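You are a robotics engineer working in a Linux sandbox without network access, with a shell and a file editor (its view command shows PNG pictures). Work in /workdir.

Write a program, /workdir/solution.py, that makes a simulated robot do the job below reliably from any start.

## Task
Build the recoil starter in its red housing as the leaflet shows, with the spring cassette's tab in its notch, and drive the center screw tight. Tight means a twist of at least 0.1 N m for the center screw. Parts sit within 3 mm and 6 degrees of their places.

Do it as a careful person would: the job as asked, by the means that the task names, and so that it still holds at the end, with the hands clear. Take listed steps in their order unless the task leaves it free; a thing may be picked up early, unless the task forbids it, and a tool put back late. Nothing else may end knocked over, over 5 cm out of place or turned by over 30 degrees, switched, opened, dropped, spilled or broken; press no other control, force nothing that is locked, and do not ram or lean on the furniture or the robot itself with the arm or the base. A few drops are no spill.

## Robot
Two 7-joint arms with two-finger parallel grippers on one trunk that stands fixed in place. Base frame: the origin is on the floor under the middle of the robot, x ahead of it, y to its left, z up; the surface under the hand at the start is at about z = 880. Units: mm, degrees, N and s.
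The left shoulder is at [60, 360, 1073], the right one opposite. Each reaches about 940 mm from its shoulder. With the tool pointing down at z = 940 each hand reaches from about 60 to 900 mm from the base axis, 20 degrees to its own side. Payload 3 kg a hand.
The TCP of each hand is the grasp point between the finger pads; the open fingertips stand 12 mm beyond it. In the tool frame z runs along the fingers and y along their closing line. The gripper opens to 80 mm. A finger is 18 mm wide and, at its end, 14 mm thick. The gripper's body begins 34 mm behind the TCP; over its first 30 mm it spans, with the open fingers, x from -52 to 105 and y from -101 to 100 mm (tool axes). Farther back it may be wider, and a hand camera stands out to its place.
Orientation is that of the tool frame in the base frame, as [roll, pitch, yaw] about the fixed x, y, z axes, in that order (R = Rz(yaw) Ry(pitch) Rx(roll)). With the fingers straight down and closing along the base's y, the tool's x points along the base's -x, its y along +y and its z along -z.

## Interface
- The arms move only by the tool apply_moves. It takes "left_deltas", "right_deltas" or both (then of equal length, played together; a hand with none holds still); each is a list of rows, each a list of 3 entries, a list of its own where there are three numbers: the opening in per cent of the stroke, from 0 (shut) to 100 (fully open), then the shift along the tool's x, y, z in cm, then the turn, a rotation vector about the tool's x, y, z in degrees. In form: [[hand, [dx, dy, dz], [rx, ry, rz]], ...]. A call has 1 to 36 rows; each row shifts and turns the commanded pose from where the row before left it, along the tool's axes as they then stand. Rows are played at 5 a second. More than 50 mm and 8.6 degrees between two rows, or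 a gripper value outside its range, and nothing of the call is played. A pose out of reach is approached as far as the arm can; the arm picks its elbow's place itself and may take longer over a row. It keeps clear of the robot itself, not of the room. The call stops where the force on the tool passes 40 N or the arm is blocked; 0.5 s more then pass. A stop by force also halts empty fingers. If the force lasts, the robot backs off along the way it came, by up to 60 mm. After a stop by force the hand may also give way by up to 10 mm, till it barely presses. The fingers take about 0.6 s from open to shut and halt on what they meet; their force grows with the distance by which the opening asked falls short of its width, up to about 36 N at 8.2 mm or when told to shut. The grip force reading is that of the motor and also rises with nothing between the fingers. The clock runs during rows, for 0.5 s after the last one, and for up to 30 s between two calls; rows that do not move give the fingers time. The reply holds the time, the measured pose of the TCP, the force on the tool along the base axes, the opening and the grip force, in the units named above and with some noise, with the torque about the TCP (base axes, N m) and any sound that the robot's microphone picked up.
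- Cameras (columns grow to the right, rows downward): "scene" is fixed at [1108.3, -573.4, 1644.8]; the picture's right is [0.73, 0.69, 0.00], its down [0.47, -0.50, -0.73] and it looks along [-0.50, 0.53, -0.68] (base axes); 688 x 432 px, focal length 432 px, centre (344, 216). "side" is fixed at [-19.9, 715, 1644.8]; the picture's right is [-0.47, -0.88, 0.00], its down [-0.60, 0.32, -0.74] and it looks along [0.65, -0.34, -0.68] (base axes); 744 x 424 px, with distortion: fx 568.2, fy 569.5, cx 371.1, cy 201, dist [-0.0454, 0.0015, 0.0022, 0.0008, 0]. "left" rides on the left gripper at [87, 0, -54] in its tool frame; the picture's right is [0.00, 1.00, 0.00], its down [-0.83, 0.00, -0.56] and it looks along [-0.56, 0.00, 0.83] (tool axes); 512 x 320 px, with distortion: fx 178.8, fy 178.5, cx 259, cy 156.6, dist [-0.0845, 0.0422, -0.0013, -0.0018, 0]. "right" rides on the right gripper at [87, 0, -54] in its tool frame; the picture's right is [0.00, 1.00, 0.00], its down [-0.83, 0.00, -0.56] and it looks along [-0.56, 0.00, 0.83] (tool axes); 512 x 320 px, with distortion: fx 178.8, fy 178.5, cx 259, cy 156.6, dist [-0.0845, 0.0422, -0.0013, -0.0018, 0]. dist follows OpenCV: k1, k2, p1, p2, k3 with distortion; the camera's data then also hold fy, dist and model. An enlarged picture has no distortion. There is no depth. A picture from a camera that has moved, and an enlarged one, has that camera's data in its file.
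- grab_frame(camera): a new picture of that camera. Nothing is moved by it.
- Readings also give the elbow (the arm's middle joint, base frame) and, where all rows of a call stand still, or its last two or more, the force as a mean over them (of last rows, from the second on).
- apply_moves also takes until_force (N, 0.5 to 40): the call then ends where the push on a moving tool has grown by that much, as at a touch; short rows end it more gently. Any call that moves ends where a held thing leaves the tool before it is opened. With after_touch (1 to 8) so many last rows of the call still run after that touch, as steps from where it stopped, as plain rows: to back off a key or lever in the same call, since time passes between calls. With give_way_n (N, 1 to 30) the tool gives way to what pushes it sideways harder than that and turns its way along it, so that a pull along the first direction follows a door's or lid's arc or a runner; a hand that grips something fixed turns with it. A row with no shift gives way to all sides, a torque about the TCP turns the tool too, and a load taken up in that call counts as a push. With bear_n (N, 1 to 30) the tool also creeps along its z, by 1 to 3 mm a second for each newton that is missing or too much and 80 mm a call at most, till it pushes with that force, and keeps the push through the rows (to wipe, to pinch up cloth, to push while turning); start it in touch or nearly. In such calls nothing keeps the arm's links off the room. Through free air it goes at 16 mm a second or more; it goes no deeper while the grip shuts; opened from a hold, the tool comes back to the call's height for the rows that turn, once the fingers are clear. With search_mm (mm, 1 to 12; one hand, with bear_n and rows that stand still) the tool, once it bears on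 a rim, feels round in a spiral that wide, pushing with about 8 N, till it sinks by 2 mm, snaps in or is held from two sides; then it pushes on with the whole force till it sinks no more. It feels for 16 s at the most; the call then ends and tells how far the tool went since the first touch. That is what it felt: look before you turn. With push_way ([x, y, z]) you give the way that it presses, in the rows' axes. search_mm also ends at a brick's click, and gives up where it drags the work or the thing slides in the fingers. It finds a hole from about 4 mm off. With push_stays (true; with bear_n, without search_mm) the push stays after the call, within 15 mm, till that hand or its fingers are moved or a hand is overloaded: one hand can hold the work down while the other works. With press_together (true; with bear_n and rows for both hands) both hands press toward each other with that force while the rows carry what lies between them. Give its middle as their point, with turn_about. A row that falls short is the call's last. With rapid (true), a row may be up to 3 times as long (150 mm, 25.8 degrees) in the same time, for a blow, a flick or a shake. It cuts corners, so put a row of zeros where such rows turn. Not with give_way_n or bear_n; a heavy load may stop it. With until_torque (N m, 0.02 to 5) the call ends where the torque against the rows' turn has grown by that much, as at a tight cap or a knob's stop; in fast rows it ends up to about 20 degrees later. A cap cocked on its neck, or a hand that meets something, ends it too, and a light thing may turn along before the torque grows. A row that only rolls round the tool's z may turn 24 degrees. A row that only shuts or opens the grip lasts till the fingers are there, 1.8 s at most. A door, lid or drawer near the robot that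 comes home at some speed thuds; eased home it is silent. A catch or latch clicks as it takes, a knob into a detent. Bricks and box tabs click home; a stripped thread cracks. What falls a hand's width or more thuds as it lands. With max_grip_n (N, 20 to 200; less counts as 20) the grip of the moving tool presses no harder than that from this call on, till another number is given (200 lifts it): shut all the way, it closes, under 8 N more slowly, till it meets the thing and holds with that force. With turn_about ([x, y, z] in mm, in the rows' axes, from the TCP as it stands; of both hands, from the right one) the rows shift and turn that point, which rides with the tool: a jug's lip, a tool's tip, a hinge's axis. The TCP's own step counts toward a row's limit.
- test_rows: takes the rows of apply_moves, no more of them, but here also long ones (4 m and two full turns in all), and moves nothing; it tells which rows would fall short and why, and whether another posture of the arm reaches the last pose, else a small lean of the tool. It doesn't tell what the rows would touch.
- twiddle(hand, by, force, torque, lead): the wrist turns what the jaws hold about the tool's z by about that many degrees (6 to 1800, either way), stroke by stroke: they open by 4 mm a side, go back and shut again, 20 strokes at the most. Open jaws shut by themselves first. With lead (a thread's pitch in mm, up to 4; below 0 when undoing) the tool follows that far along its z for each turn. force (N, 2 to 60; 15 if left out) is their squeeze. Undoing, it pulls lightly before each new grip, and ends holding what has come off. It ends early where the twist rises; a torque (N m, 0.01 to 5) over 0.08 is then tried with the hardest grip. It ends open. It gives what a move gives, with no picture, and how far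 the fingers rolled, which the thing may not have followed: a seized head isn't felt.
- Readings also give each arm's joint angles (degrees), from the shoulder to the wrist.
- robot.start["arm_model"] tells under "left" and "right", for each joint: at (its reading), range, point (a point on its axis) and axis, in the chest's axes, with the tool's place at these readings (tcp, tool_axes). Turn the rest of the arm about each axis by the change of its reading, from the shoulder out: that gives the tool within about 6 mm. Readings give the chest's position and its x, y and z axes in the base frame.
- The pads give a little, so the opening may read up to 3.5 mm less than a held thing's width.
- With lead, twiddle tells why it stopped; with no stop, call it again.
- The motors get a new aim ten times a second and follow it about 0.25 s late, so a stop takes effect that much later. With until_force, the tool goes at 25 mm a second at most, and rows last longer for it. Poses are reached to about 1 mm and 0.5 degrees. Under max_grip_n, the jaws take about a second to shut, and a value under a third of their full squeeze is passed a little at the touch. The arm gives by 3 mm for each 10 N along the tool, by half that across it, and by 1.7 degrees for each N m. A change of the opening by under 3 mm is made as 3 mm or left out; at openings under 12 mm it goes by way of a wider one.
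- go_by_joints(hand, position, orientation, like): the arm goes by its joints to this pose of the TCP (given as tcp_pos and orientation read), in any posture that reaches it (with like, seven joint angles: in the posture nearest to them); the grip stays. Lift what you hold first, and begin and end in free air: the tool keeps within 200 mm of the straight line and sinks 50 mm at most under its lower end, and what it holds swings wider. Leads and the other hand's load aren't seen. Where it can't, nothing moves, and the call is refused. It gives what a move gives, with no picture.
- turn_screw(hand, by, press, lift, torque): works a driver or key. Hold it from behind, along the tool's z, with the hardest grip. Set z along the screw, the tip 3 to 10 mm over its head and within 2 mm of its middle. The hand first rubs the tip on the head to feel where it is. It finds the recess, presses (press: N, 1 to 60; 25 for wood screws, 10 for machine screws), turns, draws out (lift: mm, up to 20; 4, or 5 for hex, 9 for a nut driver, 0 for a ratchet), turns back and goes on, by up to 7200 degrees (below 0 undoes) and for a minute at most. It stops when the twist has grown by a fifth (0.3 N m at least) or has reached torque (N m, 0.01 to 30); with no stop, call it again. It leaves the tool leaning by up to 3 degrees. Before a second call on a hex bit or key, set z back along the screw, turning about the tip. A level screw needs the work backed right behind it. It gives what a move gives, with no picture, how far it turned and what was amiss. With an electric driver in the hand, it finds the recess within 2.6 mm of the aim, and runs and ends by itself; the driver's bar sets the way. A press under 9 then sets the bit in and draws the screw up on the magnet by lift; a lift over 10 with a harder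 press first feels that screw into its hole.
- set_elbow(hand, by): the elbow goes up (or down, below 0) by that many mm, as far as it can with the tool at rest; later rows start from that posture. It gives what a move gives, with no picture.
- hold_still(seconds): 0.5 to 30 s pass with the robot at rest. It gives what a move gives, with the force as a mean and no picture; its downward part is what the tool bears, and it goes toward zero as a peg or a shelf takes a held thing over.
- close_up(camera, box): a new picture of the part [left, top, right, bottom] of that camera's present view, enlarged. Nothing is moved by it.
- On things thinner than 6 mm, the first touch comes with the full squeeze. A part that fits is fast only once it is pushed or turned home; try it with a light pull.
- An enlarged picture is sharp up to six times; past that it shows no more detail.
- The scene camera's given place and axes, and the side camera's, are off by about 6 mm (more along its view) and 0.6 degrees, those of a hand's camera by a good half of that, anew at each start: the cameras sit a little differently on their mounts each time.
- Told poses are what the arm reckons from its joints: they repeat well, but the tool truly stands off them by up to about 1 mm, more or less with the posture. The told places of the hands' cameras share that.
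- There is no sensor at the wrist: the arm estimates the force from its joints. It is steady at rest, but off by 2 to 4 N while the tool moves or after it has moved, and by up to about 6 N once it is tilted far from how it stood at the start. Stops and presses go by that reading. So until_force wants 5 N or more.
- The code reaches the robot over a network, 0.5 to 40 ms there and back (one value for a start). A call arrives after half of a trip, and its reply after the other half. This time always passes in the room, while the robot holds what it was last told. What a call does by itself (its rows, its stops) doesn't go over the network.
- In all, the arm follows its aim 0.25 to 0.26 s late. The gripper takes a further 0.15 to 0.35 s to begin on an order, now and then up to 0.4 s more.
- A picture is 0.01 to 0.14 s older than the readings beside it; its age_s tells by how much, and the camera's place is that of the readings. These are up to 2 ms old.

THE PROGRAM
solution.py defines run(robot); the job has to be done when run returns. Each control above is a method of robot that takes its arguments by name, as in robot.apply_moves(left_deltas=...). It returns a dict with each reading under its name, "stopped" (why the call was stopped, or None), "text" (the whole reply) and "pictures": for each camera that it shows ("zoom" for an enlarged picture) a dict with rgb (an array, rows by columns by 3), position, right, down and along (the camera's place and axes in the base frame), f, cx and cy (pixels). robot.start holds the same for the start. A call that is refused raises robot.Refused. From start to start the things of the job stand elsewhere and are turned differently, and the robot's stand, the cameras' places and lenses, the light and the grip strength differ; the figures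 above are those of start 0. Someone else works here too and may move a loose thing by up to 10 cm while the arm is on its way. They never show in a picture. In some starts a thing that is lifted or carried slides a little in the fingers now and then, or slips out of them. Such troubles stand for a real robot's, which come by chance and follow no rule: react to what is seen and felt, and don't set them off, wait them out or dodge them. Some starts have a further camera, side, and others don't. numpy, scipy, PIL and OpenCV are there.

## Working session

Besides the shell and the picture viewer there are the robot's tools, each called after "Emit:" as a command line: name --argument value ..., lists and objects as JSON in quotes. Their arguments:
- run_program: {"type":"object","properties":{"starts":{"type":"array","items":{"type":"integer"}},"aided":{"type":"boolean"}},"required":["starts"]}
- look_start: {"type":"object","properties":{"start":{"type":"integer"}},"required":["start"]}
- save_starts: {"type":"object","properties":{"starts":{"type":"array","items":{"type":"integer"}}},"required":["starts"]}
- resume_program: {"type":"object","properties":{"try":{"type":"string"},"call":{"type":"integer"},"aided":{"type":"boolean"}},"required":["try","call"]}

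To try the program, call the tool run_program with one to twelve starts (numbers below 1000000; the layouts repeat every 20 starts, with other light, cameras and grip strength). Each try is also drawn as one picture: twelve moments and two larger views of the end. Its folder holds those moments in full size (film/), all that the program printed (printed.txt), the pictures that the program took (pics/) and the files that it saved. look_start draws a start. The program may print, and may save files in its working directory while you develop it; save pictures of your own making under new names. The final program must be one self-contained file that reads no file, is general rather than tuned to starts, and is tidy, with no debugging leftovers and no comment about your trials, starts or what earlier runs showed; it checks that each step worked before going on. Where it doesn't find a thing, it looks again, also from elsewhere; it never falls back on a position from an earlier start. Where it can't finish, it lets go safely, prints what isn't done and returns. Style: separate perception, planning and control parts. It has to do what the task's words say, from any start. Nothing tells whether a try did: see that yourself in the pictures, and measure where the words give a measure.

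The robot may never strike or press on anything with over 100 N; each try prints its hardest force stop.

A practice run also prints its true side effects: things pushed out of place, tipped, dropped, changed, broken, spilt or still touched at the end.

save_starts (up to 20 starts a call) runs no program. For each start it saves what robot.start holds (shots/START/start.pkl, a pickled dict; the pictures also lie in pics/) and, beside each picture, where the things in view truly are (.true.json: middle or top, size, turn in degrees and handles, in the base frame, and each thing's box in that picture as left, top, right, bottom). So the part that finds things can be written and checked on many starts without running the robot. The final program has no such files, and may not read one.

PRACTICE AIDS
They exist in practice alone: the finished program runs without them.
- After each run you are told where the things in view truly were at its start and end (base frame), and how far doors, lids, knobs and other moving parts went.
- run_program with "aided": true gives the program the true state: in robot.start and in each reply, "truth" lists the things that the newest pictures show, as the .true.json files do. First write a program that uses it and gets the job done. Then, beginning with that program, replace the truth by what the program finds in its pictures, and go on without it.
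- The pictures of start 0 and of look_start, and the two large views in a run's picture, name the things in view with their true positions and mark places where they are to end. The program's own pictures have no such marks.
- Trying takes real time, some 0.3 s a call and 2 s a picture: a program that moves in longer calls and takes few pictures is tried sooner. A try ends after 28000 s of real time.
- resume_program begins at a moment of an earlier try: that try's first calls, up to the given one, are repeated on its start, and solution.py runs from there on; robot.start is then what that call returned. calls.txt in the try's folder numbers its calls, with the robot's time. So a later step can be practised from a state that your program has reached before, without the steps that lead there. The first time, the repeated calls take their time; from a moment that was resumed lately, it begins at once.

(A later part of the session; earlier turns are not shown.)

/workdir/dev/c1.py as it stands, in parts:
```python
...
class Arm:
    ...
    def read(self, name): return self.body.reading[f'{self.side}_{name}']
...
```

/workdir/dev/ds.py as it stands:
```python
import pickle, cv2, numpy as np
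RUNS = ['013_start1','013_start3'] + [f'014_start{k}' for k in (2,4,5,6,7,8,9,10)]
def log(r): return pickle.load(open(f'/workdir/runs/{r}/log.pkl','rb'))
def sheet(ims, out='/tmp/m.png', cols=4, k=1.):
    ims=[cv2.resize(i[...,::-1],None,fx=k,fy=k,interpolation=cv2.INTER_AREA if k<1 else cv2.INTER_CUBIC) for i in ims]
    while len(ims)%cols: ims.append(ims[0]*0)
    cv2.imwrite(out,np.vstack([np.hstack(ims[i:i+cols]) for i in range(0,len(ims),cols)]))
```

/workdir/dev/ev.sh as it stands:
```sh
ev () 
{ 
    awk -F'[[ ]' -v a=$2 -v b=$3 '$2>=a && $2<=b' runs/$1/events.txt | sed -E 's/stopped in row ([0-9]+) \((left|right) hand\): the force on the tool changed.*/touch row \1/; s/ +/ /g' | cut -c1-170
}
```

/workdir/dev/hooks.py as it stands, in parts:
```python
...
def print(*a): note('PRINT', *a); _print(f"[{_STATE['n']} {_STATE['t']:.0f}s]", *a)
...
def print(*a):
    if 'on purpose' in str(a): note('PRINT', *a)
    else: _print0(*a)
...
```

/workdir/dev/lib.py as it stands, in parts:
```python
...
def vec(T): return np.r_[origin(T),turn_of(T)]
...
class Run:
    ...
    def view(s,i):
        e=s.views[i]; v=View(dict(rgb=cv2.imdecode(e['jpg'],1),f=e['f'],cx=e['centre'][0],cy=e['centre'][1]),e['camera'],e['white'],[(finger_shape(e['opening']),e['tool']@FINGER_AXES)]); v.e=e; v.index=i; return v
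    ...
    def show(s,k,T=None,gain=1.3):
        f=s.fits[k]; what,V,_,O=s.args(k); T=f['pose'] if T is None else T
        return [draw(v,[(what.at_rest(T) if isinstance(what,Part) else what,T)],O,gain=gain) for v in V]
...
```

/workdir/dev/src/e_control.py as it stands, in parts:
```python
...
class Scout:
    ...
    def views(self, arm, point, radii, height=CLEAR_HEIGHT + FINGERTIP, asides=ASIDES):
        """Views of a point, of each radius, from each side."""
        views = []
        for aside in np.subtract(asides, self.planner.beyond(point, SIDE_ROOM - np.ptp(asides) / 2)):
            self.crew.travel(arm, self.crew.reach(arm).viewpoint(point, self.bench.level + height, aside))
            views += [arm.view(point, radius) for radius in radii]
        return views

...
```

```bash
cd /workdir; . dev/ev.sh; ev 033_start30 200 690 | grep -E "PRINT|TAKEN|grip|left the tool|screwdriver|thud|STROKE" | grep -v guess | cut -c1-190
```

```text
[210 289s] grip 29.0
[211 290s] TAKEN pawl right [ 34. 45. -27. 77. 21. 63. 104.] tilt 0.0
[213 293s] ! apply_moves ['stopped in row 5 (right hand): the held thing left the tool; the commanded pose is now the measured one']
[213 293s] PRINT Trying again: the pawl slipped out of the fingers.
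[226 316s] grip 5.7
[227 317s] TAKEN pawl right [ 36. 44. -25. 78. 19. 62. 96.] tilt 180.0
[245 344s] grip 29.0
[285 404s] grip 29.0
[286 406s] TAKEN pawl right [ -4. 42. 19. 80. -14. 60. -61.] tilt 0.0
[324 448s] grip 25.2
[325 449s] TAKEN friction plate right [ 2. 55. 4. 55. -4. 70. 6.] tilt 0.0
[326 450s] ! apply_moves ['stopped in row 3 (right hand): the held thing left the tool; the commanded pose is now the measured one']
[326 450s] PRINT Trying again: the friction plate slipped out of the fingers.
[345 471s] grip 25.2
[346 473s] TAKEN friction plate right [ 2. 55. 3. 56. -3. 69. 6.] tilt 0.0
[389 521s] grip 10.1
[390 522s] TAKEN center screw right [ 6. 37. 2. 85. -2. 58. 8.] tilt 0.0
[392 525s] ! apply_moves ['stopped in row 7 (right hand): the held thing left the tool; the commanded pose is now the measured one']
[392 525s] PRINT Trying again: the center screw slipped out of the fingers.
[406 544s] grip 10.1
[407 545s] TAKEN center screw right [14. 41. 3. 77. -2. 62. 17.] tilt 0.0
[473 763s] #90 identify screwdriver examine sup 0.72 [692.9, -348.4, 896.6, -67.3, -67.0, -70.8] d [ 0.3 0.5 0.1 -0. 0. 0.2] 0.5s
[476 769s] #91 track screwdriver close_on sup 0.93 [693.8, -347.8, 896.0, -67.3, -66.7, -71.1] d [ 0.9 0.6 -0.6 0.3 0. -0.2] 0.1s
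[484 778s] grip 32.8
[485 780s] TAKEN screwdriver right [ 21. 38. 5. 85. -37. 78. -49.] tilt 87.0
[487 783s] ! apply_moves ['stopped in row 6 (right hand): the held thing left the tool; the commanded pose is now the measured one']
[487 783s] PRINT Trying again: the screwdriver slipped out of the fingers.
[493 790s] #92 identify screwdriver examine sup 0.75 [695.0, -308.5, 891.8, -66.8, -63.7, -74.1] d [ 0.6 2.3 2.1 3.1 -0.2 1.6] 1.8s
[493 790s] REMOVAL screwdriver ('right', 32.5, [4.0, -0.0, 168.0, -127.3, 0.0, 127.3], 'cost', 1.4, 'goal', [439.6, 4.9, 888.1, 122.7, -2.9, 129.0], 'twist', np.float64(3
[496 804s] #93 track screwdriver close_on sup 0.84 [695.2, -308.5, 892.8, -66.7, -63.5, -74.2] d [ 0.2 -0. 1. 0.2 -0. -0.1] 0.1s
[501 811s] grip 33.2
[502 813s] TAKEN screwdriver right [ 3. 31. 17. 98. -4. 50. -67.] tilt 84.0
[518 838s] #94 identify screwdriver examine sup 0.70 [439.0, 0.5, 886.6, 122.9, -2.0, 129.7] d [-1. -4.9 -4.7 0.2 -0.3 1.1] 1.7s
[521 844s] #95 track screwdriver close_on sup 0.92 [438.4, 0.0, 886.4, 123.0, -1.8, 129.7] d [-0.5 -0.5 -0.2 -0. 0. 0.2] 0.1s
[528 853s] grip 33.0
[529 854s] TAKEN screwdriver left [ 38. 55. -16. 57. 27. 104. 20.] tilt 87.0
[530 856s] ! apply_moves ['stopped in row 5 (left hand): the held thing left the tool; the commanded pose is now the measured one']
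[530 856s] PRINT Trying again: the screwdriver slipped out of the fingers.
[538 866s] #96 identify screwdriver examine sup 0.67 [442.3, 7.8, 886.7, 120.9, -6.3, 127.4] d [-1. -1.6 8.6 -0. -0.1 0.1] 1.5s
[541 872s] #97 track screwdriver close_on sup 0.86 [442.1, 7.7, 886.6, 120.7, -6.5, 127.3] d [-0.2 -0.2 -0.1 0. -0. -0.2] 0.1s
[545 877s] PRINT Trying again: the fingers did not get a hold on the screwdriver.
[550 883s] #98 identify screwdriver examine sup 0.68 [442.4, 7.5, 886.4, 120.0, -6.4, 127.9] d [ 0. -0.4 -0.3 -0.1 -0.7 -0.2] 1.6s
[554 893s] #99 track screwdriver close_on sup 0.92 [441.4, 8.3, 886.6, 121.1, -6.6, 126.9] d [-1. 0.8 0.3 0.1 1. -0.1] 0.1s
[562 902s] grip 33.2
[563 904s] TAKEN screwdriver left [ 36. 58. -14. 51. 24. 108. 18.] tilt 87.0
[564 905s] ! apply_moves ['stopped in row 4 (left hand): the held thing left the tool; the commanded pose is now the measured one']
[564 905s] PRINT Trying again: the screwdriver slipped out of the fingers.
[573 921s] #100 identify screwdriver examine sup 0.75 [444.2, 7.9, 885.8, 121.4, -5.2, 128.0] d [-0.7 -1.2 6.8 -0. -0.2 -0. ] 1.7s
[577 929s] #101 track screwdriver close_on sup 0.95 [444.3, 7.2, 886.4, 121.4, -5.0, 128.0] d [ 0.1 -0.7 0.6 -0. 0. 0.1] 0.1s
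[585 938s] PRINT Trying again: the fingers did not get a hold on the screwdriver.
[590 944s] #102 identify screwdriver examine sup 0.71 [444.4, 7.4, 887.1, 121.6, -5.0, 127.9] d [ 0.2 -0.5 1.3 0. 0.1 0.1] 1.6s
[593 950s] #103 track screwdriver close_on sup 0.94 [444.1, 7.3, 886.7, 121.5, -5.0, 128.0] d [-0.3 -0. -0.4 -0. -0.1 0.1] 0.1s
[601 958s] PRINT Trying again: the fingers did not get a hold on the screwdriver.
[606 964s] #104 identify screwdriver examine sup 0.69 [444.6, 7.5, 886.8, 121.5, -5.1, 127.9] d [ 0.2 0.1 -0.3 -0. -0. -0.1] 1.8s
[609 970s] #105 track screwdriver close_on sup 0.95 [444.3, 7.4, 886.4, 121.4, -5.0, 128.0] d [-0.4 -0.1 -0.3 -0. -0.1 0.1] 0.1s
[615 977s] PRINT Trying again: the fingers did not get a hold on the screwdriver.
[620 983s] #106 identify screwdriver examine sup 0.70 [444.5, 7.4, 886.7, 121.5, -5.0, 128.0] d [-0.1 -0.1 -0. -0. -0. 0.1] 1.8s
[620 983s] NUDGE screwdriver ('left', 0, [-0.1, 45.4, 199.4, 116.4, -26.1, -110.6], 'cost', 13.1, 'goal', [434.1, 13.4, 886.7, 121.5, -5.0, 128.0], 'twist', np.float64(6.
[640 1021s] #107 identify screwdriver examine sup 0.70 [444.2, 7.6, 886.9, 121.5, -5.1, 127.9] d [ 2. -1.1 -1.4 -0. -0.1 0.3] 1.7s
[643 1027s] #108 track screwdriver close_on sup 0.94 [444.1, 7.4, 886.7, 121.5, -5.0, 128.0] d [-0.1 -0.3 -0.2 -0. -0.1 0. ] 0.1s
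[651 1036s] PRINT Trying again: the fingers did not get a hold on the screwdriver.
[656 1042s] #109 identify screwdriver examine sup 0.70 [444.4, 7.5, 887.0, 121.5, -5.1, 127.9] d [ 0.1 -0.2 0.1 0. 0. 0. ] 1.8s
[659 1047s] #110 track screwdriver close_on sup 0.94 [444.2, 7.4, 886.6, 121.5, -5.0, 128.1] d [-0.1 -0.1 -0.4 -0. -0.1 0.1] 0.1s
[667 1055s] PRINT Trying again: the fingers did not get a hold on the screwdriver.
[672 1061s] #111 identify screwdriver examine sup 0.70 [444.5, 7.4, 887.1, 121.5, -5.0, 128.0] d [ 0.1 -0. 0.1 -0. -0. 0. ] 1.8s
[675 1067s] #112 track screwdriver close_on sup 0.91 [444.4, 7.5, 886.6, 121.4, -5.0, 128.1] d [-0.1 0. -0.6 -0. -0.1 -0. ] 0.1s
[683 1076s] PRINT Trying again: the fingers did not get a hold on the screwdriver.
[683 1076s] PRINT Stopped: too many attempts went wrong. Not done: drive the screw tight, put the screwdriver back.
```

```bash
cd /workdir; . dev/ev.sh; ev 033_start30 518 640 | grep -vE "guess|identify" | cut -c1-200 | head -48; cat > /tmp/a.py <<'E'
exec(open('/workdir/dev/lib.py').read())
r=Run('033_start19')
for i in (57,58): print(vec(r.views[i]['tool']),r.views[i]['point'])
ims=[r.view(58).rgb.astype(np.uint8),r.view(59).rgb.astype(np.uint8)]
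r=Run('033_start30'); ims+=r.show(97)+r.show(101); sheet(ims,cols=2)
E
python3 /tmp/a.py
```

```text
[521 844s] #95 track screwdriver close_on sup 0.92 [438.4, 0.0, 886.4, 123.0, -1.8, 129.7] d [-0.5 -0.5 -0.2 -0. 0. 0.2] 0.1s
[525 848s] settled [-0. 0.2 0.2] [-0.1 0.1 -0. ]
[528 853s] grip 33.0
[529 854s] TAKEN screwdriver left [ 38. 55. -16. 57. 27. 104. 20.] tilt 87.0
[529 854s] FETCHED ('left', 32.5, [5.0, -0.0, 168.3, -163.1, 0.0, 76.1], 'cost', 17.9, 'goal', [767.8, -20.1, 952.1, -0.0, -0.0, -175.2], 'twist', np.float64(43.0))
[530 856s] ! apply_moves ['stopped in row 5 (left hand): the held thing left the tool; the commanded pose is now the measured one']
[530 856s] PRINT Trying again: the screwdriver slipped out of the fingers.
[541 872s] #97 track screwdriver close_on sup 0.86 [442.1, 7.7, 886.6, 120.7, -6.5, 127.3] d [-0.2 -0.2 -0.1 0. -0. -0.2] 0.1s
[543 874s] settled [-0.1 -0.1 0.5] [ 0. -0.4 -0.1]
[544 875s] ! apply_moves ["touch row 6
[545 877s] PRINT Trying again: the fingers did not get a hold on the screwdriver.
[554 893s] #99 track screwdriver close_on sup 0.92 [441.4, 8.3, 886.6, 121.1, -6.6, 126.9] d [-1. 0.8 0.3 0.1 1. -0.1] 0.1s
[559 898s] settled [ 0.2 0.1 -0.3] [ 0. 0.1 -0.2]
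[562 902s] grip 33.2
[563 904s] TAKEN screwdriver left [ 36. 58. -14. 51. 24. 108. 18.] tilt 87.0
[563 904s] FETCHED ('left', 32.5, [6.9, -0.0, 166.0, -163.1, 0.0, 76.1], 'cost', 20.2, 'goal', [767.8, -20.1, 952.1, -0.0, -0.0, -175.2], 'twist', np.float64(43.0))
[564 905s] ! apply_moves ['stopped in row 4 (left hand): the held thing left the tool; the commanded pose is now the measured one']
[564 905s] PRINT Trying again: the screwdriver slipped out of the fingers.
[577 929s] #101 track screwdriver close_on sup 0.95 [444.3, 7.2, 886.4, 121.4, -5.0, 128.0] d [ 0.1 -0.7 0.6 -0. 0. 0.1] 0.1s
[583 935s] settled [ 0.3 1. -0.1] [ 0.1 0.1 -0. ]
[584 937s] ! apply_moves ["touch row 6
[585 938s] PRINT Trying again: the fingers did not get a hold on the screwdriver.
[593 950s] #103 track screwdriver close_on sup 0.94 [444.1, 7.3, 886.7, 121.5, -5.0, 128.0] d [-0.3 -0. -0.4 -0. -0.1 0.1] 0.1s
[599 955s] settled [ 0.2 -0.2 0.3] [ 0.1 0.1 -0.1]
[600 957s] ! apply_moves ["touch row 4
[601 958s] PRINT Trying again: the fingers did not get a hold on the screwdriver.
[609 970s] #105 track screwdriver close_on sup 0.95 [444.3, 7.4, 886.4, 121.4, -5.0, 128.0] d [-0.4 -0.1 -0.3 -0. -0.1 0.1] 0.1s
[613 974s] settled [ 0.2 0.1 -0. ] [-0.1 0. 0.2]
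[614 975s] ! apply_moves ["touch row 6
[615 977s] PRINT Trying again: the fingers did not get a hold on the screwdriver.
[620 983s] NUDGE screwdriver ('left', 0, [-0.1, 45.4, 199.4, 116.4, -26.1, -110.6], 'cost', 13.1, 'goal', [434.1, 13.4, 886.7, 121.5, -5.0, 128.0], 'twist', np.float64(6.
[629 1004s] settled [ 0.1 -0.2 0. ] [ 0.1 -0.1 -0.1]
[ 526.8     1.4   922.5    26.66 -177.35   -5.09] [539.92  -1.72 885.28]
[ 540.8    14.   1058.5   -54.86 -171.37   -0.2 ] [540.6   13.7  888.67]
```

View /tmp/m.png

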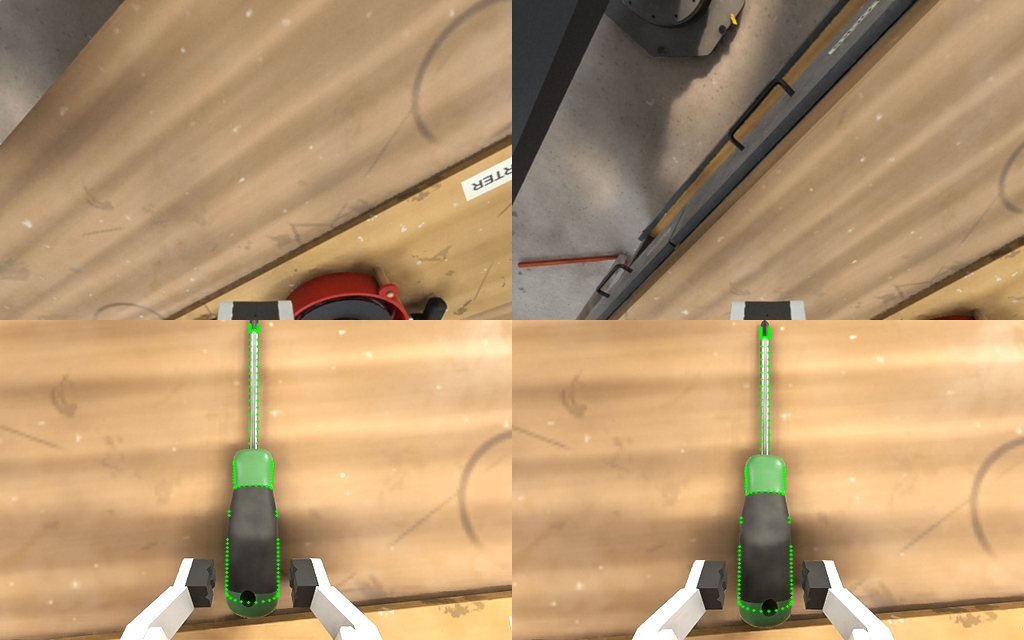

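```bash
cd /workdir; ls; ls dev dev/src; wc -l dev/src/*; cp -r dev/src dev/src_v5; cat dev/src/d_plan.py
```

```text
dev
mont.py
pics
runs
shots
solution.py
start0
dev:
ba1.pkl
ba2.pkl
base.py
brief.sh
build.sh
c1.py
cal.pkl
cal0.pkl
carry.py
drops.py
dropset.py
ds.py
e1.py
e10.py
e2.py
e3.py
e4.py
e5.py
e6.py
e7.py
e8.py
e9.py
edit.py
ev.sh
fall.py
g1.py
g2.py
g3.py
g4.py
geo.py
hooks.py
lib.py
mkdrop.sh
par.py
pecks.py
plans.py
resume.py
src
src_v1
src_v2
src_v3
src_v4
strokes.py
survey.py

dev/src:
a_geometry.py
b_models.py
c_vision.py
d_plan.py
e_control.py
   277 dev/src/a_geometry.py
   257 dev/src/b_models.py
   385 dev/src/c_vision.py
   507 dev/src/d_plan.py
   647 dev/src/e_control.py
  2073 total


# ---------------------------------------------------------------------------
# Planning: what is where, and which poses the hands take
# ---------------------------------------------------------------------------

TABLE_HEIGHT = 880.0
LOOKOUT_HEIGHT = 170.0   # of the TCP over the board, for searching
CLEAR_HEIGHT = 80.0      # over the board, an empty hand passes all of the kit
SIDE_ROOM = 280.0        # a looking hand keeps within this to either side of the housing, and so over the board
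CROSSING = 150.0         # a hand goes this far into the other one's half at most
SPARE = 8.0              # the open fingers are this much wider than what they take
APPROACH = 28.0          # from this far off a grasp gets its last look
STAND_OFF = 110.0        # from this far off a hand goes straight to the other one
STROKE = 96.0            # the driver's turn at one go
TIGHT = 0.35             # the twist that the screw is seen to bear in the end
LEANS = [*range(-180, -30, 10), *range(-30, 30, 5), *range(30, 180, 10)]
PAD_SPOTS = lattice((0, -3, 3, -6, 6), (2.5, 4, 5.5, 8))  # off the pad's middle line, and back from its tip


@dataclass(eq=False)
class Item:
    """One thing on the bench: its seat on another thing, and where it was last seen."""
    part: Part
    base: object = None
    seat: np.ndarray = None
    pose: np.ndarray = None
    seated: bool = False
    home: np.ndarray = None         # where it was first taken from
    whereabouts: np.ndarray = None  # where to begin searching when it is not at its pose
    refused: list = field(default_factory=list)  # tool poses from which it could not be taken
    mirages: list = field(default_factory=list)  # places where it seemed to be, but did not show to the hand that came for it

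    @property
    def untouched(self):
        return self.home is None and not self.refused

    @property
    def middle(self):
        return point_in(self.pose, self.part.shape.middle)

    def goal(self, like, exact=False):
        """Its seated pose; of equivalent ones, the one nearest to the given pose.

        The exact one is where it would be if its base sat just right, too.
        """
        base = self.base
        goal = (base.goal(base.pose) if exact and base.base else base.pose) @ self.seat
        spin = azimuth((inverse(goal) @ levelled(like))[:3, 0])
        period = self.part.period
        return goal @ spun(round(spin / period) * period if period else spin)

    def at_home(self):
        away = length(self.middle - point_in(self.home, self.part.shape.middle))
        return away < 20 and angle_between(axis(self.pose), axis(self.home)) < 12

    def sits(self):
        if self.base is None:
            return True
        goal = self.goal(self.pose)
        away = length(self.middle - point_in(goal, self.part.shape.middle))
        return away < 2 and difference(goal, self.pose)[1] < 4 and self.base.sits()


class Bench:
    """The things of the job, in the leaflet's order."""

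    def __init__(self):
        self.housing = Item(HOUSING, seated=True)
        self.cassette = Item(CASSETTE, self.housing, pose(5 * UP))
        self.reel = Item(REEL, self.housing, pose(15 * UP))
        self.collar = Item(COLLAR, self.housing, pose(38 * UP))
        self.pawls = [Item(PAWL, self.reel, spun(spin) @ pose([*-PAWL_HOLE, 22.75])) for spin in (0, 180)]
        self.plate = Item(PLATE, self.housing, pose(48 * UP))
        self.screw = Item(SCREW, self.plate, pose(3 * UP))
        self.driver = Item(DRIVER)
        self.steps = [self.cassette, self.reel, self.collar, *self.pawls, self.plate, self.screw]
        self.items = [self.housing, *self.steps, self.driver]

    @property
    def level(self):
        """The height of the board."""
        return TABLE_HEIGHT if self.housing.pose is None else origin(self.housing.pose)[2]

    @property
    def table(self):
        return self.level - BOARD_THICKNESS * (self.housing.pose is not None)

    @property
    def top(self):
        """The height of what is built so far."""
        return max((origin(item.pose)[2] + item.part.shape.hull[:, 2].max() for item in self.items
                    if item.seated and item.pose is not None), default=self.level + CLEAR_HEIGHT)

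    @property
    def ground(self):
        """The shapes and poses of the board and the table, once the housing has shown where they are."""
        return [] if self.housing.pose is None else [(shape, levelled(self.housing.pose)) for shape in (JOB_BOARD, TABLE)]

    @property
    def thread_left(self):
        """The gap between the screw's head and the plate."""
        return max(0.0, origin(self.screw.pose)[2] + HEAD_UNDERSIDE - origin(self.plate.pose)[2] - PLATE_TOP)

    def share_out_pawls(self):
        """The pawl nearer to the housing goes in first."""
        poses = sorted((pawl.pose for pawl in self.pawls),
                       key=lambda frame: np.inf if frame is None else difference(frame, self.housing.pose)[0])
        for pawl, frame in zip(self.pawls, poses):
            pawl.pose = frame

    def besides(self, *left_out):
        """The shapes and poses of the known things, but for these."""
        return [(item.part.shape, item.pose) for item in self.items if item.pose is not None and item not in left_out]

    def update_assembly(self, item, frame):
        """Takes a new pose of one seated thing; the others shift with it."""
        shift = origin(frame) - origin(item.pose)
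        for other in self.items:
            if other.seated:
                other.pose = shifted(other.pose, shift)
        item.pose = frame


class Reach:
    """What one arm can reach, from the robot's own model of it."""

    def __init__(self, start, side):
        model = start['arm_model'][side]
        joints, pointing = np.array(model['point']), np.array(model['tool_axes'])[2]
        wrist = joints[4] - model['tcp']
        self.shoulder = np.array(start['chest position']) + joints[0] @ np.array(start['chest axes'])
        self.side = np.sign(joints[0][1])
        self.span = length(joints[3] - joints[0]) + length(joints[4] - joints[3])
        self.wrist_back, self.wrist_aside = abs(wrist @ pointing), length(np.cross(wrist, pointing))
        self.sense = np.sign(np.dot(model['axis'][6], pointing))
        self.limits = model['range'][6]

    def _flange(self, position, pointing):
        """From the shoulder to the back of the hand, and its direction across the hand."""
        arm = position - self.wrist_back * pointing - self.shoulder
        return arm, unit(arm - np.sum(arm * pointing, -1, keepdims=True) * pointing)

    def margin(self, tools):
        """How much farther the arm could stretch."""
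        arm, outward = self._flange(origin(tools), axis(tools))
        return self.span - length(arm - self.wrist_aside * outward)

    def twist(self, tools):
        """About what the last joint reads."""
        outward = self._flange(origin(tools), axis(tools))[1]
        across = np.einsum('...i,...ij->...j', outward, tools[..., :3, :3]) * [-1, 1, 0]
        return wrapped(self.sense * azimuth(across), np.mean(self.limits))

    def tool(self, position, pointing, twist):
        outward = self._flange(position, pointing)[1]
        x = -heading(self.sense * twist)[:2] @ [outward, np.cross(pointing, outward)]
        frame = pose(position)
        frame[:3, :3] = np.column_stack([x, np.cross(pointing, x), pointing])
        return frame

    def strain(self, tools, rise=0.0):
        """A cost of holding the tool so and of rising from there; infinite out of reach."""
        margin = np.minimum(self.margin(tools), self.margin(shifted(tools, rise * UP)))
        twist = self.twist(tools)
        cost = (np.maximum(14 - margin, 0) / 8) ** 2 + (twist / 130) ** 2
        own_side = origin(tools)[..., 1] * self.side > -CROSSING
        return np.where((margin > 2) & own_side & (twist > self.limits[0] + 2) & (twist < self.limits[1] - 2), cost, np.inf)

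    def within(self, tool, margin=3):
        """The tool pose, drawn toward the shoulder until it is in reach."""
        while self.margin(tool) < margin:
            tool = shifted(tool, unit(self.shoulder - origin(tool)) * [2, 2, 0])
        return tool

    def viewpoint(self, point, height, aside=0.0):
        """A tool pose at this height from which the camera sees the point clear of the fingers."""
        yaw = azimuth(point - self.shoulder)
        position = np.array([*point[:2], height]) + heading(yaw + 90) * aside
        return self.within(pointing_down(position, yaw - aside / 3))

    def route(self, start, end, floor, load=np.zeros((0, 3))):
        """Poses from start to end on which the hand and its load stay above the floor and the wrist unwinds."""
        points = np.vstack([finger_points(FULL_OPENING), PALM_POINTS, load])
        twists = self.twist(start), self.twist(end)
        count = int(max(difference(start, end)[0] / 60, abs(twists[1] - twists[0]) / 24, angle_between(axis(start), axis(end)) / 12)) + 1
        route = []
        for share in np.linspace(0, 1, count + 1):
            position, pointing, twist = ((1 - share) * a + share * b for a, b in
                                         ((origin(start), origin(end)), (axis(start), axis(end)), twists))
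            tool = self.tool(position, unit(pointing), twist)
            tool = shifted(tool, max(0, floor - placed(tool, points)[:, 2].min()) * UP)
            route.append(self.within(tool, 20 if 0 < share < 1 else 3))
        return route + [end]


def clearance(tools, points, things, floor=-np.inf):
    """For each tool pose, the least gap of its points."""
    batches = (tools[first:first + 200] for first in range(0, len(tools), 200))
    return np.concatenate([[], *(gaps(placed(batch, points), things, floor).min(1) for batch in batches)])


def way_out(tools):
    """The steepest way up that leads along the pads."""
    closing = tools[..., :3, 1]
    return unit(UP - closing[..., 2:] * closing)


def crowding(first, second, widths):
    """For pairs of grasps on one part, a cost of the hands being so near each other; infinite if they touch."""
    costs = 0
    for relative, (own, other) in ((inverse(first) @ second, widths), (inverse(second) @ first, widths[::-1])):
        hand = [(PALM, np.eye(4)), (finger_shape(own), FINGER_AXES)]
        fingers = clearance(relative, np.vstack([finger_points(other), finger_points(other + SPARE)]), hand)
        palm = clearance(relative, PALM_POINTS, hand)
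        costs += np.where((fingers > 1) & (palm > 6), (np.maximum(4 - fingers, 0) / 1.4) ** 2, np.inf)
    return costs


class Grasps:
    """Grasps of one width on a part: a table of tool poses in the part's frame, and what each costs.

    If they go all round, each row is the one before it, turned on about the part's axis.
    """

    def __init__(self, part, width, tools, costs, all_round=False):
        self.width, self.tools, self.costs, self.all_round = width, tools, costs, all_round
        self.fingers, self.palm = (clearance(tools.reshape(-1, 4, 4), points, [(part.shape, np.eye(4))]).reshape(tools.shape[:2])
                                   for points in (finger_points(width + 6), PALM_POINTS))

    def costs_at(self, frame, things, floor, spare, steepest, wanted):
        """A cost for each wanted grasp with the part in this pose; infinite where the hand has no room."""
        tools = frame @ self.tools
        tilts = angle_between(axis(tools), -UP)
        fingers, palm = np.where(wanted & (tilts <= steepest), self.fingers, 0), self.palm.copy()
        for room, points, height in ((fingers, finger_points(self.width + spare), 0), (palm, PALM_POINTS, 0),
                                     (fingers, finger_points(self.width), 0), (fingers, finger_points(self.width + spare), 12)):
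            can = (fingers > 0.2) & (palm > 4)
            room[can] = np.minimum(room[can], clearance(shifted(tools[can], height * way_out(tools[can])), points, things, floor))
        overhang = (tools[..., 0, :3] @ PALM_POINTS.T).max(-1)
        cramped = (np.maximum(3 - fingers, 0) / 1.4) ** 2 + ((10 - palm) / 4) ** 2 + (np.maximum(overhang - 60, 0) / 50) ** 2
        return np.where((fingers > 0.2) & (palm > 4), self.costs + (tilts / 12) ** 2 + cramped, np.inf)


@cache
def jaw_grasps(part, jaw):
    """All grasps by one jaw of a part."""
    closings = heading(np.arange(0, 360, 15)) if jaw.direction is None else np.outer((1, -1), jaw.direction)
    pointing = X if abs(closings[0, 2]) > 0.9 else -UP
    square = pose(np.tile(jaw.point, (len(closings), 1)))
    square[:, :3, :3] = np.stack(np.broadcast_arrays(np.cross(closings, pointing), closings, pointing), -1)
    lean, offset, depth = np.array([(lean, *spot) for lean in LEANS if abs(lean) <= jaw.lean for spot in PAD_SPOTS]).T
    tools = square[:, None] @ pose(turn=np.outer(lean, Y)) @ pose(np.outer(offset, X) + np.outer(depth - FINGERTIP, UP))
    costs = jaw.cost + ((8 - depth) / 3.5) ** 2 + (offset / 3.5) ** 2
    return Grasps(part, jaw.width, tools, costs, jaw.direction is None)


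def firm_grasps(part):
    return [jaw_grasps(part, jaw) for jaw in part.jaws]


def makeshift_grasps(part, frame):
    """Pinches from above on whatever of the part comes between the pads, good enough to move it aside."""
    leans = pose(turn=[lean for lean in lattice(*[range(-45, 46, 15)] * 2, (0,)) if length(lean) < 48])
    turns = inverse(frame) @ (leans[:, None] @ pointing_down(0 * UP, np.arange(0, 360, 15))).reshape(-1, 4, 4)
    turns = moved_to(turns, part.shape.middle)
    body = placed(inverse(turns), part.shape.hull)
    x, y, z = np.moveaxis(body, -1, 0).copy()
    found = []
    for offset, depth in lattice(np.linspace(-1, 1, 11) * (part.shape.radius + 2), (3.5, 5.5, 8, 12, 18, 24)):
        aside = np.abs(x - offset)
        tip = np.min(z, 1, where=aside < 8.7, initial=1e3) + depth
        rim, ends, spots, slips = np.maximum(aside - 8.7, z - tip[:, None]), [], [], []
        for across in (y, -y):
            ends.append(np.max(across, 1, where=rim < 0, initial=-1e3))
            slips.append(ends[-1] - np.max(across, 1, where=rim < -1.5, initial=-2e3))
            touching = (rim < 0) & (across > ends[-1][:, None] - 0.8)
            spots.append(np.einsum('ij,ijk->ik', touching, body) / (touching.sum(1)[:, None] + 1e-9))
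        tools = turns @ pose(np.column_stack([offset + 0 * tip, (ends[0] - ends[1]) / 2, tip - FINGERTIP]))
        costs = (12 + (angle_between(spots[0] - spots[1], Y) / 10) ** 2 + 10 * np.max(slips, 0) ** 2
                 + (offset / 15) ** 2 + 12 / depth)
        found.append((tools, costs, np.ceil((ends[0] + ends[1]) / 3) * 3))
    tools, costs, widths = map(np.concatenate, zip(*found))
    good = (costs < 60) & (widths > 3) & (widths <= FULL_OPENING - SPARE)
    return [Grasps(part, width, tools[None, good & (widths == width)], costs[good & (widths == width)])
            for width in np.unique(widths[good])]


@dataclass
class Choice:
    """What some grasps cost one arm, with the part in one pose; a round part may be spun for them."""
    side: str
    grasps: Grasps
    costs: np.ndarray
    spins: np.ndarray

    @property
    def possible(self):
        return np.isfinite(self.costs)


@dataclass
class Transfer:
    """How a part gets from where it is to a goal: by which arm, held how, and let go in which pose."""
    side: str
    grasp: np.ndarray
    width: float
    goal: np.ndarray
    cost: float
    onward: object = None  # how the other hand goes on with it from that goal
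    shrink: float = 4      # by how much the fingers may shut farther than the width


def cheapest(options):
    return min((option for option in options if np.isfinite(option.cost)), key=lambda option: option.cost, default=None)


class Planner:
    def __init__(self, start, bench):
        self.bench = bench
        self.reach = {side: Reach(start, side) for side in ('left', 'right')}

    def nearer_arm(self, point):
        return min(self.reach, key=lambda side: length(point - self.reach[side].shoulder))

    def beyond(self, point, room):
        """By how much the point lies farther to the left, or below 0 to the right, than this from the housing."""
        aside = point[1] - (0 if self.bench.housing.pose is None else origin(self.bench.housing.pose)[1])
        return aside - np.clip(aside, -room, room)

    def in_reach(self, point):
        return (point[0] > 300 and abs(self.beyond(point, SIDE_ROOM)) < 170
                and any(reach.margin(pointing_down(point)) > -40 for reach in self.reach.values()))

    @property
    def straight_ahead(self):
        return np.mean([reach.shoulder + 0.9 * reach.span * X for reach in self.reach.values()], 0)

    @property
    def open_spot(self):
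        """A place on the table, before the board, where both hands have room."""
        return np.array([origin(self.bench.housing.pose)[0] - 225, self.straight_ahead[1], self.bench.table])

    def parking(self, side):
        reach = self.reach[side]
        return pointing_down([reach.shoulder[0] + 470, reach.shoulder[1] - reach.side * 50, self.bench.level + 200])

    def lookouts(self, centre):
        """Places over which to search, from the centre outward, as far as an arm gets."""
        spots = np.array([*centre[:2], self.bench.level]) + lattice((0, -150, -300), (0, -190, 190, -380, 380, -570, 570), (0,))
        spots = [spot for spot in spots if spot[0] > 350 and abs(self.beyond(spot, SIDE_ROOM)) < 130]
        return sorted(spots, key=lambda spot: length((spot - centre)[:2]))

    def obstacles(self, item):
        return self.bench.besides(item) + [(shape, levelled(self.bench.housing.pose)) for shape in (JOB_BOARD, KEEP_OUT)]

    def floor_under(self, item, frame):
        return min(self.bench.level, lowest(item.part.at_rest(frame), frame))

    def choices(self, item, grasps, frame, spare, steepest, rise, wanted=True):
        """For each arm that can, what it costs to hold the item by these grasps in this pose and to rise from there."""
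        strains = {side: reach.strain(frame @ grasps.tools, rise) for side, reach in self.reach.items()}
        wanted = wanted & np.isfinite(list(strains.values())).any(0)
        costs = grasps.costs_at(frame, self.obstacles(item), self.floor_under(item, frame), spare, steepest, wanted)
        choices = [Choice(side, grasps, costs + strain, np.zeros(costs.shape)) for side, strain in strains.items()]
        return [choice for choice in choices if choice.possible.any()]

    def takings(self, item, kinds, frame):
        """The choices for taking the item from this pose; what has failed before costs more."""
        choices = [choice for grasps in kinds for choice in self.choices(item, grasps, frame, SPARE, 48, APPROACH)]
        for choice, tool in itertools.product(choices, item.refused):
            distance, angle = difference(tool, (frame @ choice.grasps.tools).reshape(-1, 4, 4))
            choice.costs += 6 * np.exp(-(distance / 4) ** 2 - (angle / 25) ** 2).reshape(choice.costs.shape)
        return choices

    def leavings(self, item, goal, steepest):
        """The choices for leaving the item at the goal."""
        rise = max(self.bench.top + 8 - lowest(item.part.shape, goal), 15)
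        choices = [choice for grasps in firm_grasps(item.part) for choice in self.choices(item, grasps, goal, 5, steepest, rise)]
        for choice in choices:
            if item.part.period == 0 and choice.grasps.all_round:
                costs = choice.costs
                choice.spins = (costs.argmin(0) - np.arange(len(costs))[:, None]) * 360 / len(costs)
                choice.costs = np.broadcast_to(costs.min(0), costs.shape)
        return choices

    @staticmethod
    def transfer(takings, leavings, goal):
        """The best way for one hand to bring an item to the goal, if there is one."""
        options = []
        for taking, leaving in itertools.product(takings, leavings):
            if (taking.side, taking.grasps) == (leaving.side, leaving.grasps):
                costs, grasps = taking.costs + leaving.costs, taking.grasps
                best = np.unravel_index(costs.argmin(), costs.shape)
                options.append(Transfer(taking.side, grasps.tools[best], grasps.width, goal @ spun(leaving.spins[best]), costs[best]))
        return cheapest(options)

    def meeting(self, grasps):
        """The best pose for a part that both hands hold by these grasps, over the open spot, and its cost."""
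        across = swing(axis(grasps['right']) - axis(grasps['left']), Y)
        frames = pose(self.open_spot * [1, 1, 0], np.outer(np.arange(0, 360, 10), Y)) @ pose(turn=across)
        depths = np.min([placed(frames @ grasp, PALM_POINTS)[..., 2].min(1) for grasp in grasps.values()], 0)
        frames = shifted(frames, np.outer(self.bench.level + 30 - np.minimum(depths, -30), UP))
        costs = -depths / 50
        for side, grasp in grasps.items():
            reach, tools = self.reach[side], frames @ grasp
            costs += reach.strain(tools) + (angle_between(axis(tools), -UP) / 40) ** 2
            costs += ((reach.twist(tools) - np.mean(reach.limits)) / 110) ** 6
        return frames[costs.argmin()], costs.min()

    def relay(self, takings, leavings, goal):
        """The best way for one hand to take an item and pass it to the other, if there is one."""
        options = []
        for first, second in itertools.product(takings, leavings):
            if first.side == second.side:
                continue
            gives, takes = first.grasps.tools[first.possible], second.grasps.tools[second.possible]
            costs = first.costs[first.possible][:, None] + second.costs[second.possible]
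            costs[axis(gives) @ axis(takes).T > -0.25] = np.inf
            i, k = np.divmod(np.argsort(costs, axis=None)[:min(4000, np.isfinite(costs).sum())], len(takes))
            costs = costs[i, k] + crowding(gives[i], takes[k], (first.grasps.width, second.grasps.width))
            for best in np.argsort(costs)[:min(40, np.isfinite(costs).sum())]:
                give, take, spin = gives[i[best]], takes[k[best]], second.spins[second.possible][k[best]]
                frame, cost = self.meeting({first.side: give, second.side: take})
                options.append(Transfer(first.side, give, first.grasps.width, frame, cost + costs[best],
                                        Transfer(second.side, take, second.grasps.width, goal @ spun(spin), 0)))
        return cheapest(options)

    def delivery(self, item):
        """How the item gets to its seat: by one hand if that is easy, else from hand to hand."""
        goal = item.goal(item.pose)
        choices = self.takings(item, firm_grasps(item.part), item.pose), self.leavings(item, goal, 30)
        direct = self.transfer(*choices, goal)
        return direct if direct and direct.cost < 35 else self.relay(*choices, goal) or direct

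    def homing(self, item):
        """The best way for one hand to lay the item back where it came from, if there is one."""
        takings = self.takings(item, firm_grasps(item.part), item.pose)
        return self.transfer(takings, self.leavings(item, item.home, 48), item.home)

    def removal(self, item):
        """The best way to lay the item on the open spot so that it comes to rest there, if there is one."""
        part, options = item.part, []
        takings = self.takings(item, firm_grasps(part) + makeshift_grasps(part, item.pose), item.pose)
        limit = min((taking.costs.min() for taking in takings), default=0) + 25
        turns = [(0 * UP, 60)]
        for (rank, rest), tilt in itertools.product(enumerate(part.bare_rests), (0, 15, 30)):
            turn = swing(item.pose[:3, :3] @ rest, UP)
            turns.append((turn - unit(turn) * min(tilt, length(turn)), 5 * rank + tilt / 3))
        for (turn, drawback), yaw in itertools.product(turns, range(30, 360, 60)):
            frame = spun(yaw) @ pose(turn=turn) @ item.pose
            goal = shifted(frame, self.open_spot - [*point_in(frame, part.shape.middle)[:2], lowest(part.shape, frame)])
            if part is DRIVER and self.driving(goal) is None:
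                drawback += 50
            for taking in (taking for taking in takings if taking.costs.min() < limit):
                option = self.transfer([taking], self.choices(item, taking.grasps, goal, 5, 48, 50, taking.costs < limit), goal)
                if option:
                    options.append(replace(option, cost=option.cost + drawback, shrink=option.width - 2.5))
        return cheapest(options)

    def nudge(self, item):
        """The best straight push with shut fingers that brings the item into the open, if there is one."""
        things, floor = self.obstacles(item), lowest(item.part.shape, item.pose)
        pitfalls = [(REEL_GAP, self.bench.housing.pose)] * self.bench.reel.seated
        body, hand = placed(item.pose, item.part.shape.hull[::5]), np.vstack([finger_points(0), PALM_POINTS])
        surroundings = item.middle + np.vstack([heading(np.arange(0, 360, 20)) * radius for radius in range(12, 48, 5)])
        runs, options = np.arange(0, 81, 4), []
        for bearing in range(0, 360, 15):
            way, shifts = heading(bearing), pose(np.outer(runs, heading(bearing)))
            blocked = np.mean(gaps(placed(shifts, body), things + pitfalls) < -1, 1)
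            cramped = np.mean(gaps(placed(shifts, surroundings), things) < 0, 1)
            drawback = (400 * np.maximum.accumulate(blocked) + 100 * (blocked + cramped) + runs / 60
                        + length(item.middle + origin(shifts) - self.open_spot) / 15)
            for turn, aside, height in itertools.product(range(0, 360, 90), (0, -5, 5, -10, 10), (1.5, 6)):
                tool = pointing_down([*item.middle[:2], floor + FINGERTIP + height] + aside * heading(bearing + 90), bearing + turn)
                tool = shifted(tool, way * ((body @ way).min() - (placed(tool, hand[hand[:, 2] > 0]) @ way).max() - 2))
                clear = clearance(shifts @ tool, hand, things, self.bench.table) > 0.8
                for side, reach in self.reach.items():
                    costs = np.maximum.accumulate(np.where(clear, reach.strain(shifts @ tool, 20), np.inf))
                    costs += np.maximum(20 - reach.margin(shifts @ pointing_down(item.middle)), 0) / 4
                    costs = np.where(runs > 10, costs + drawback + (aside / 3) ** 2 + 2 * height, np.inf)
                    options.append(Transfer(side, inverse(item.pose) @ tool, 0, shifts[costs.argmin()] @ item.pose, costs.min()))
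        return cheapest(options)

    def over_screw(self, side):
        """The upright tool pose whose fingertips go round the screw's head."""
        head = point_in(self.bench.screw.pose, (HEAD_UNDERSIDE + 1.3) * UP)
        return pointing_down(head + FINGERTIP * UP, azimuth(head - self.reach[side].shoulder))

    def driving(self, frame):
        """The best way to take the driver from this pose and stand it on the screw, at the start of a stroke."""
        head, options = point_in(self.bench.screw.pose, HEAD_TOP * UP), []
        for taking in self.takings(self.bench.driver, [jaw_grasps(DRIVER, DRIVING_JAW)], frame):
            reach, costs = self.reach[taking.side], taking.costs
            grasp = taking.grasps.tools[np.unravel_index(costs.argmin(), costs.shape)]
            yaw = azimuth(head - reach.shoulder) - 15 * reach.side + STROKE / 2
            goal = pose(head) @ spun(yaw - azimuth(axis(grasp)))
            strain = reach.strain(goal @ spun([0, -STROKE]) @ grasp, 20).sum()
            options.append(Transfer(taking.side, grasp, DRIVING_JAW.width, goal, costs.min() + strain))
        return cheapest(options)

    def side_views(self, side, point):
        """Two tool poses from which a hand sees a point that the other hand stands over."""
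        reach = self.reach[side]
        bearings = azimuth(reach.shoulder - point) - reach.side * np.array([15, 52])
        return [reach.within(pointing_down(point + heading(bearing) * away + 80 * UP, bearing + 180, 12))
                for bearing, away in zip(bearings, (160, 190))]
```

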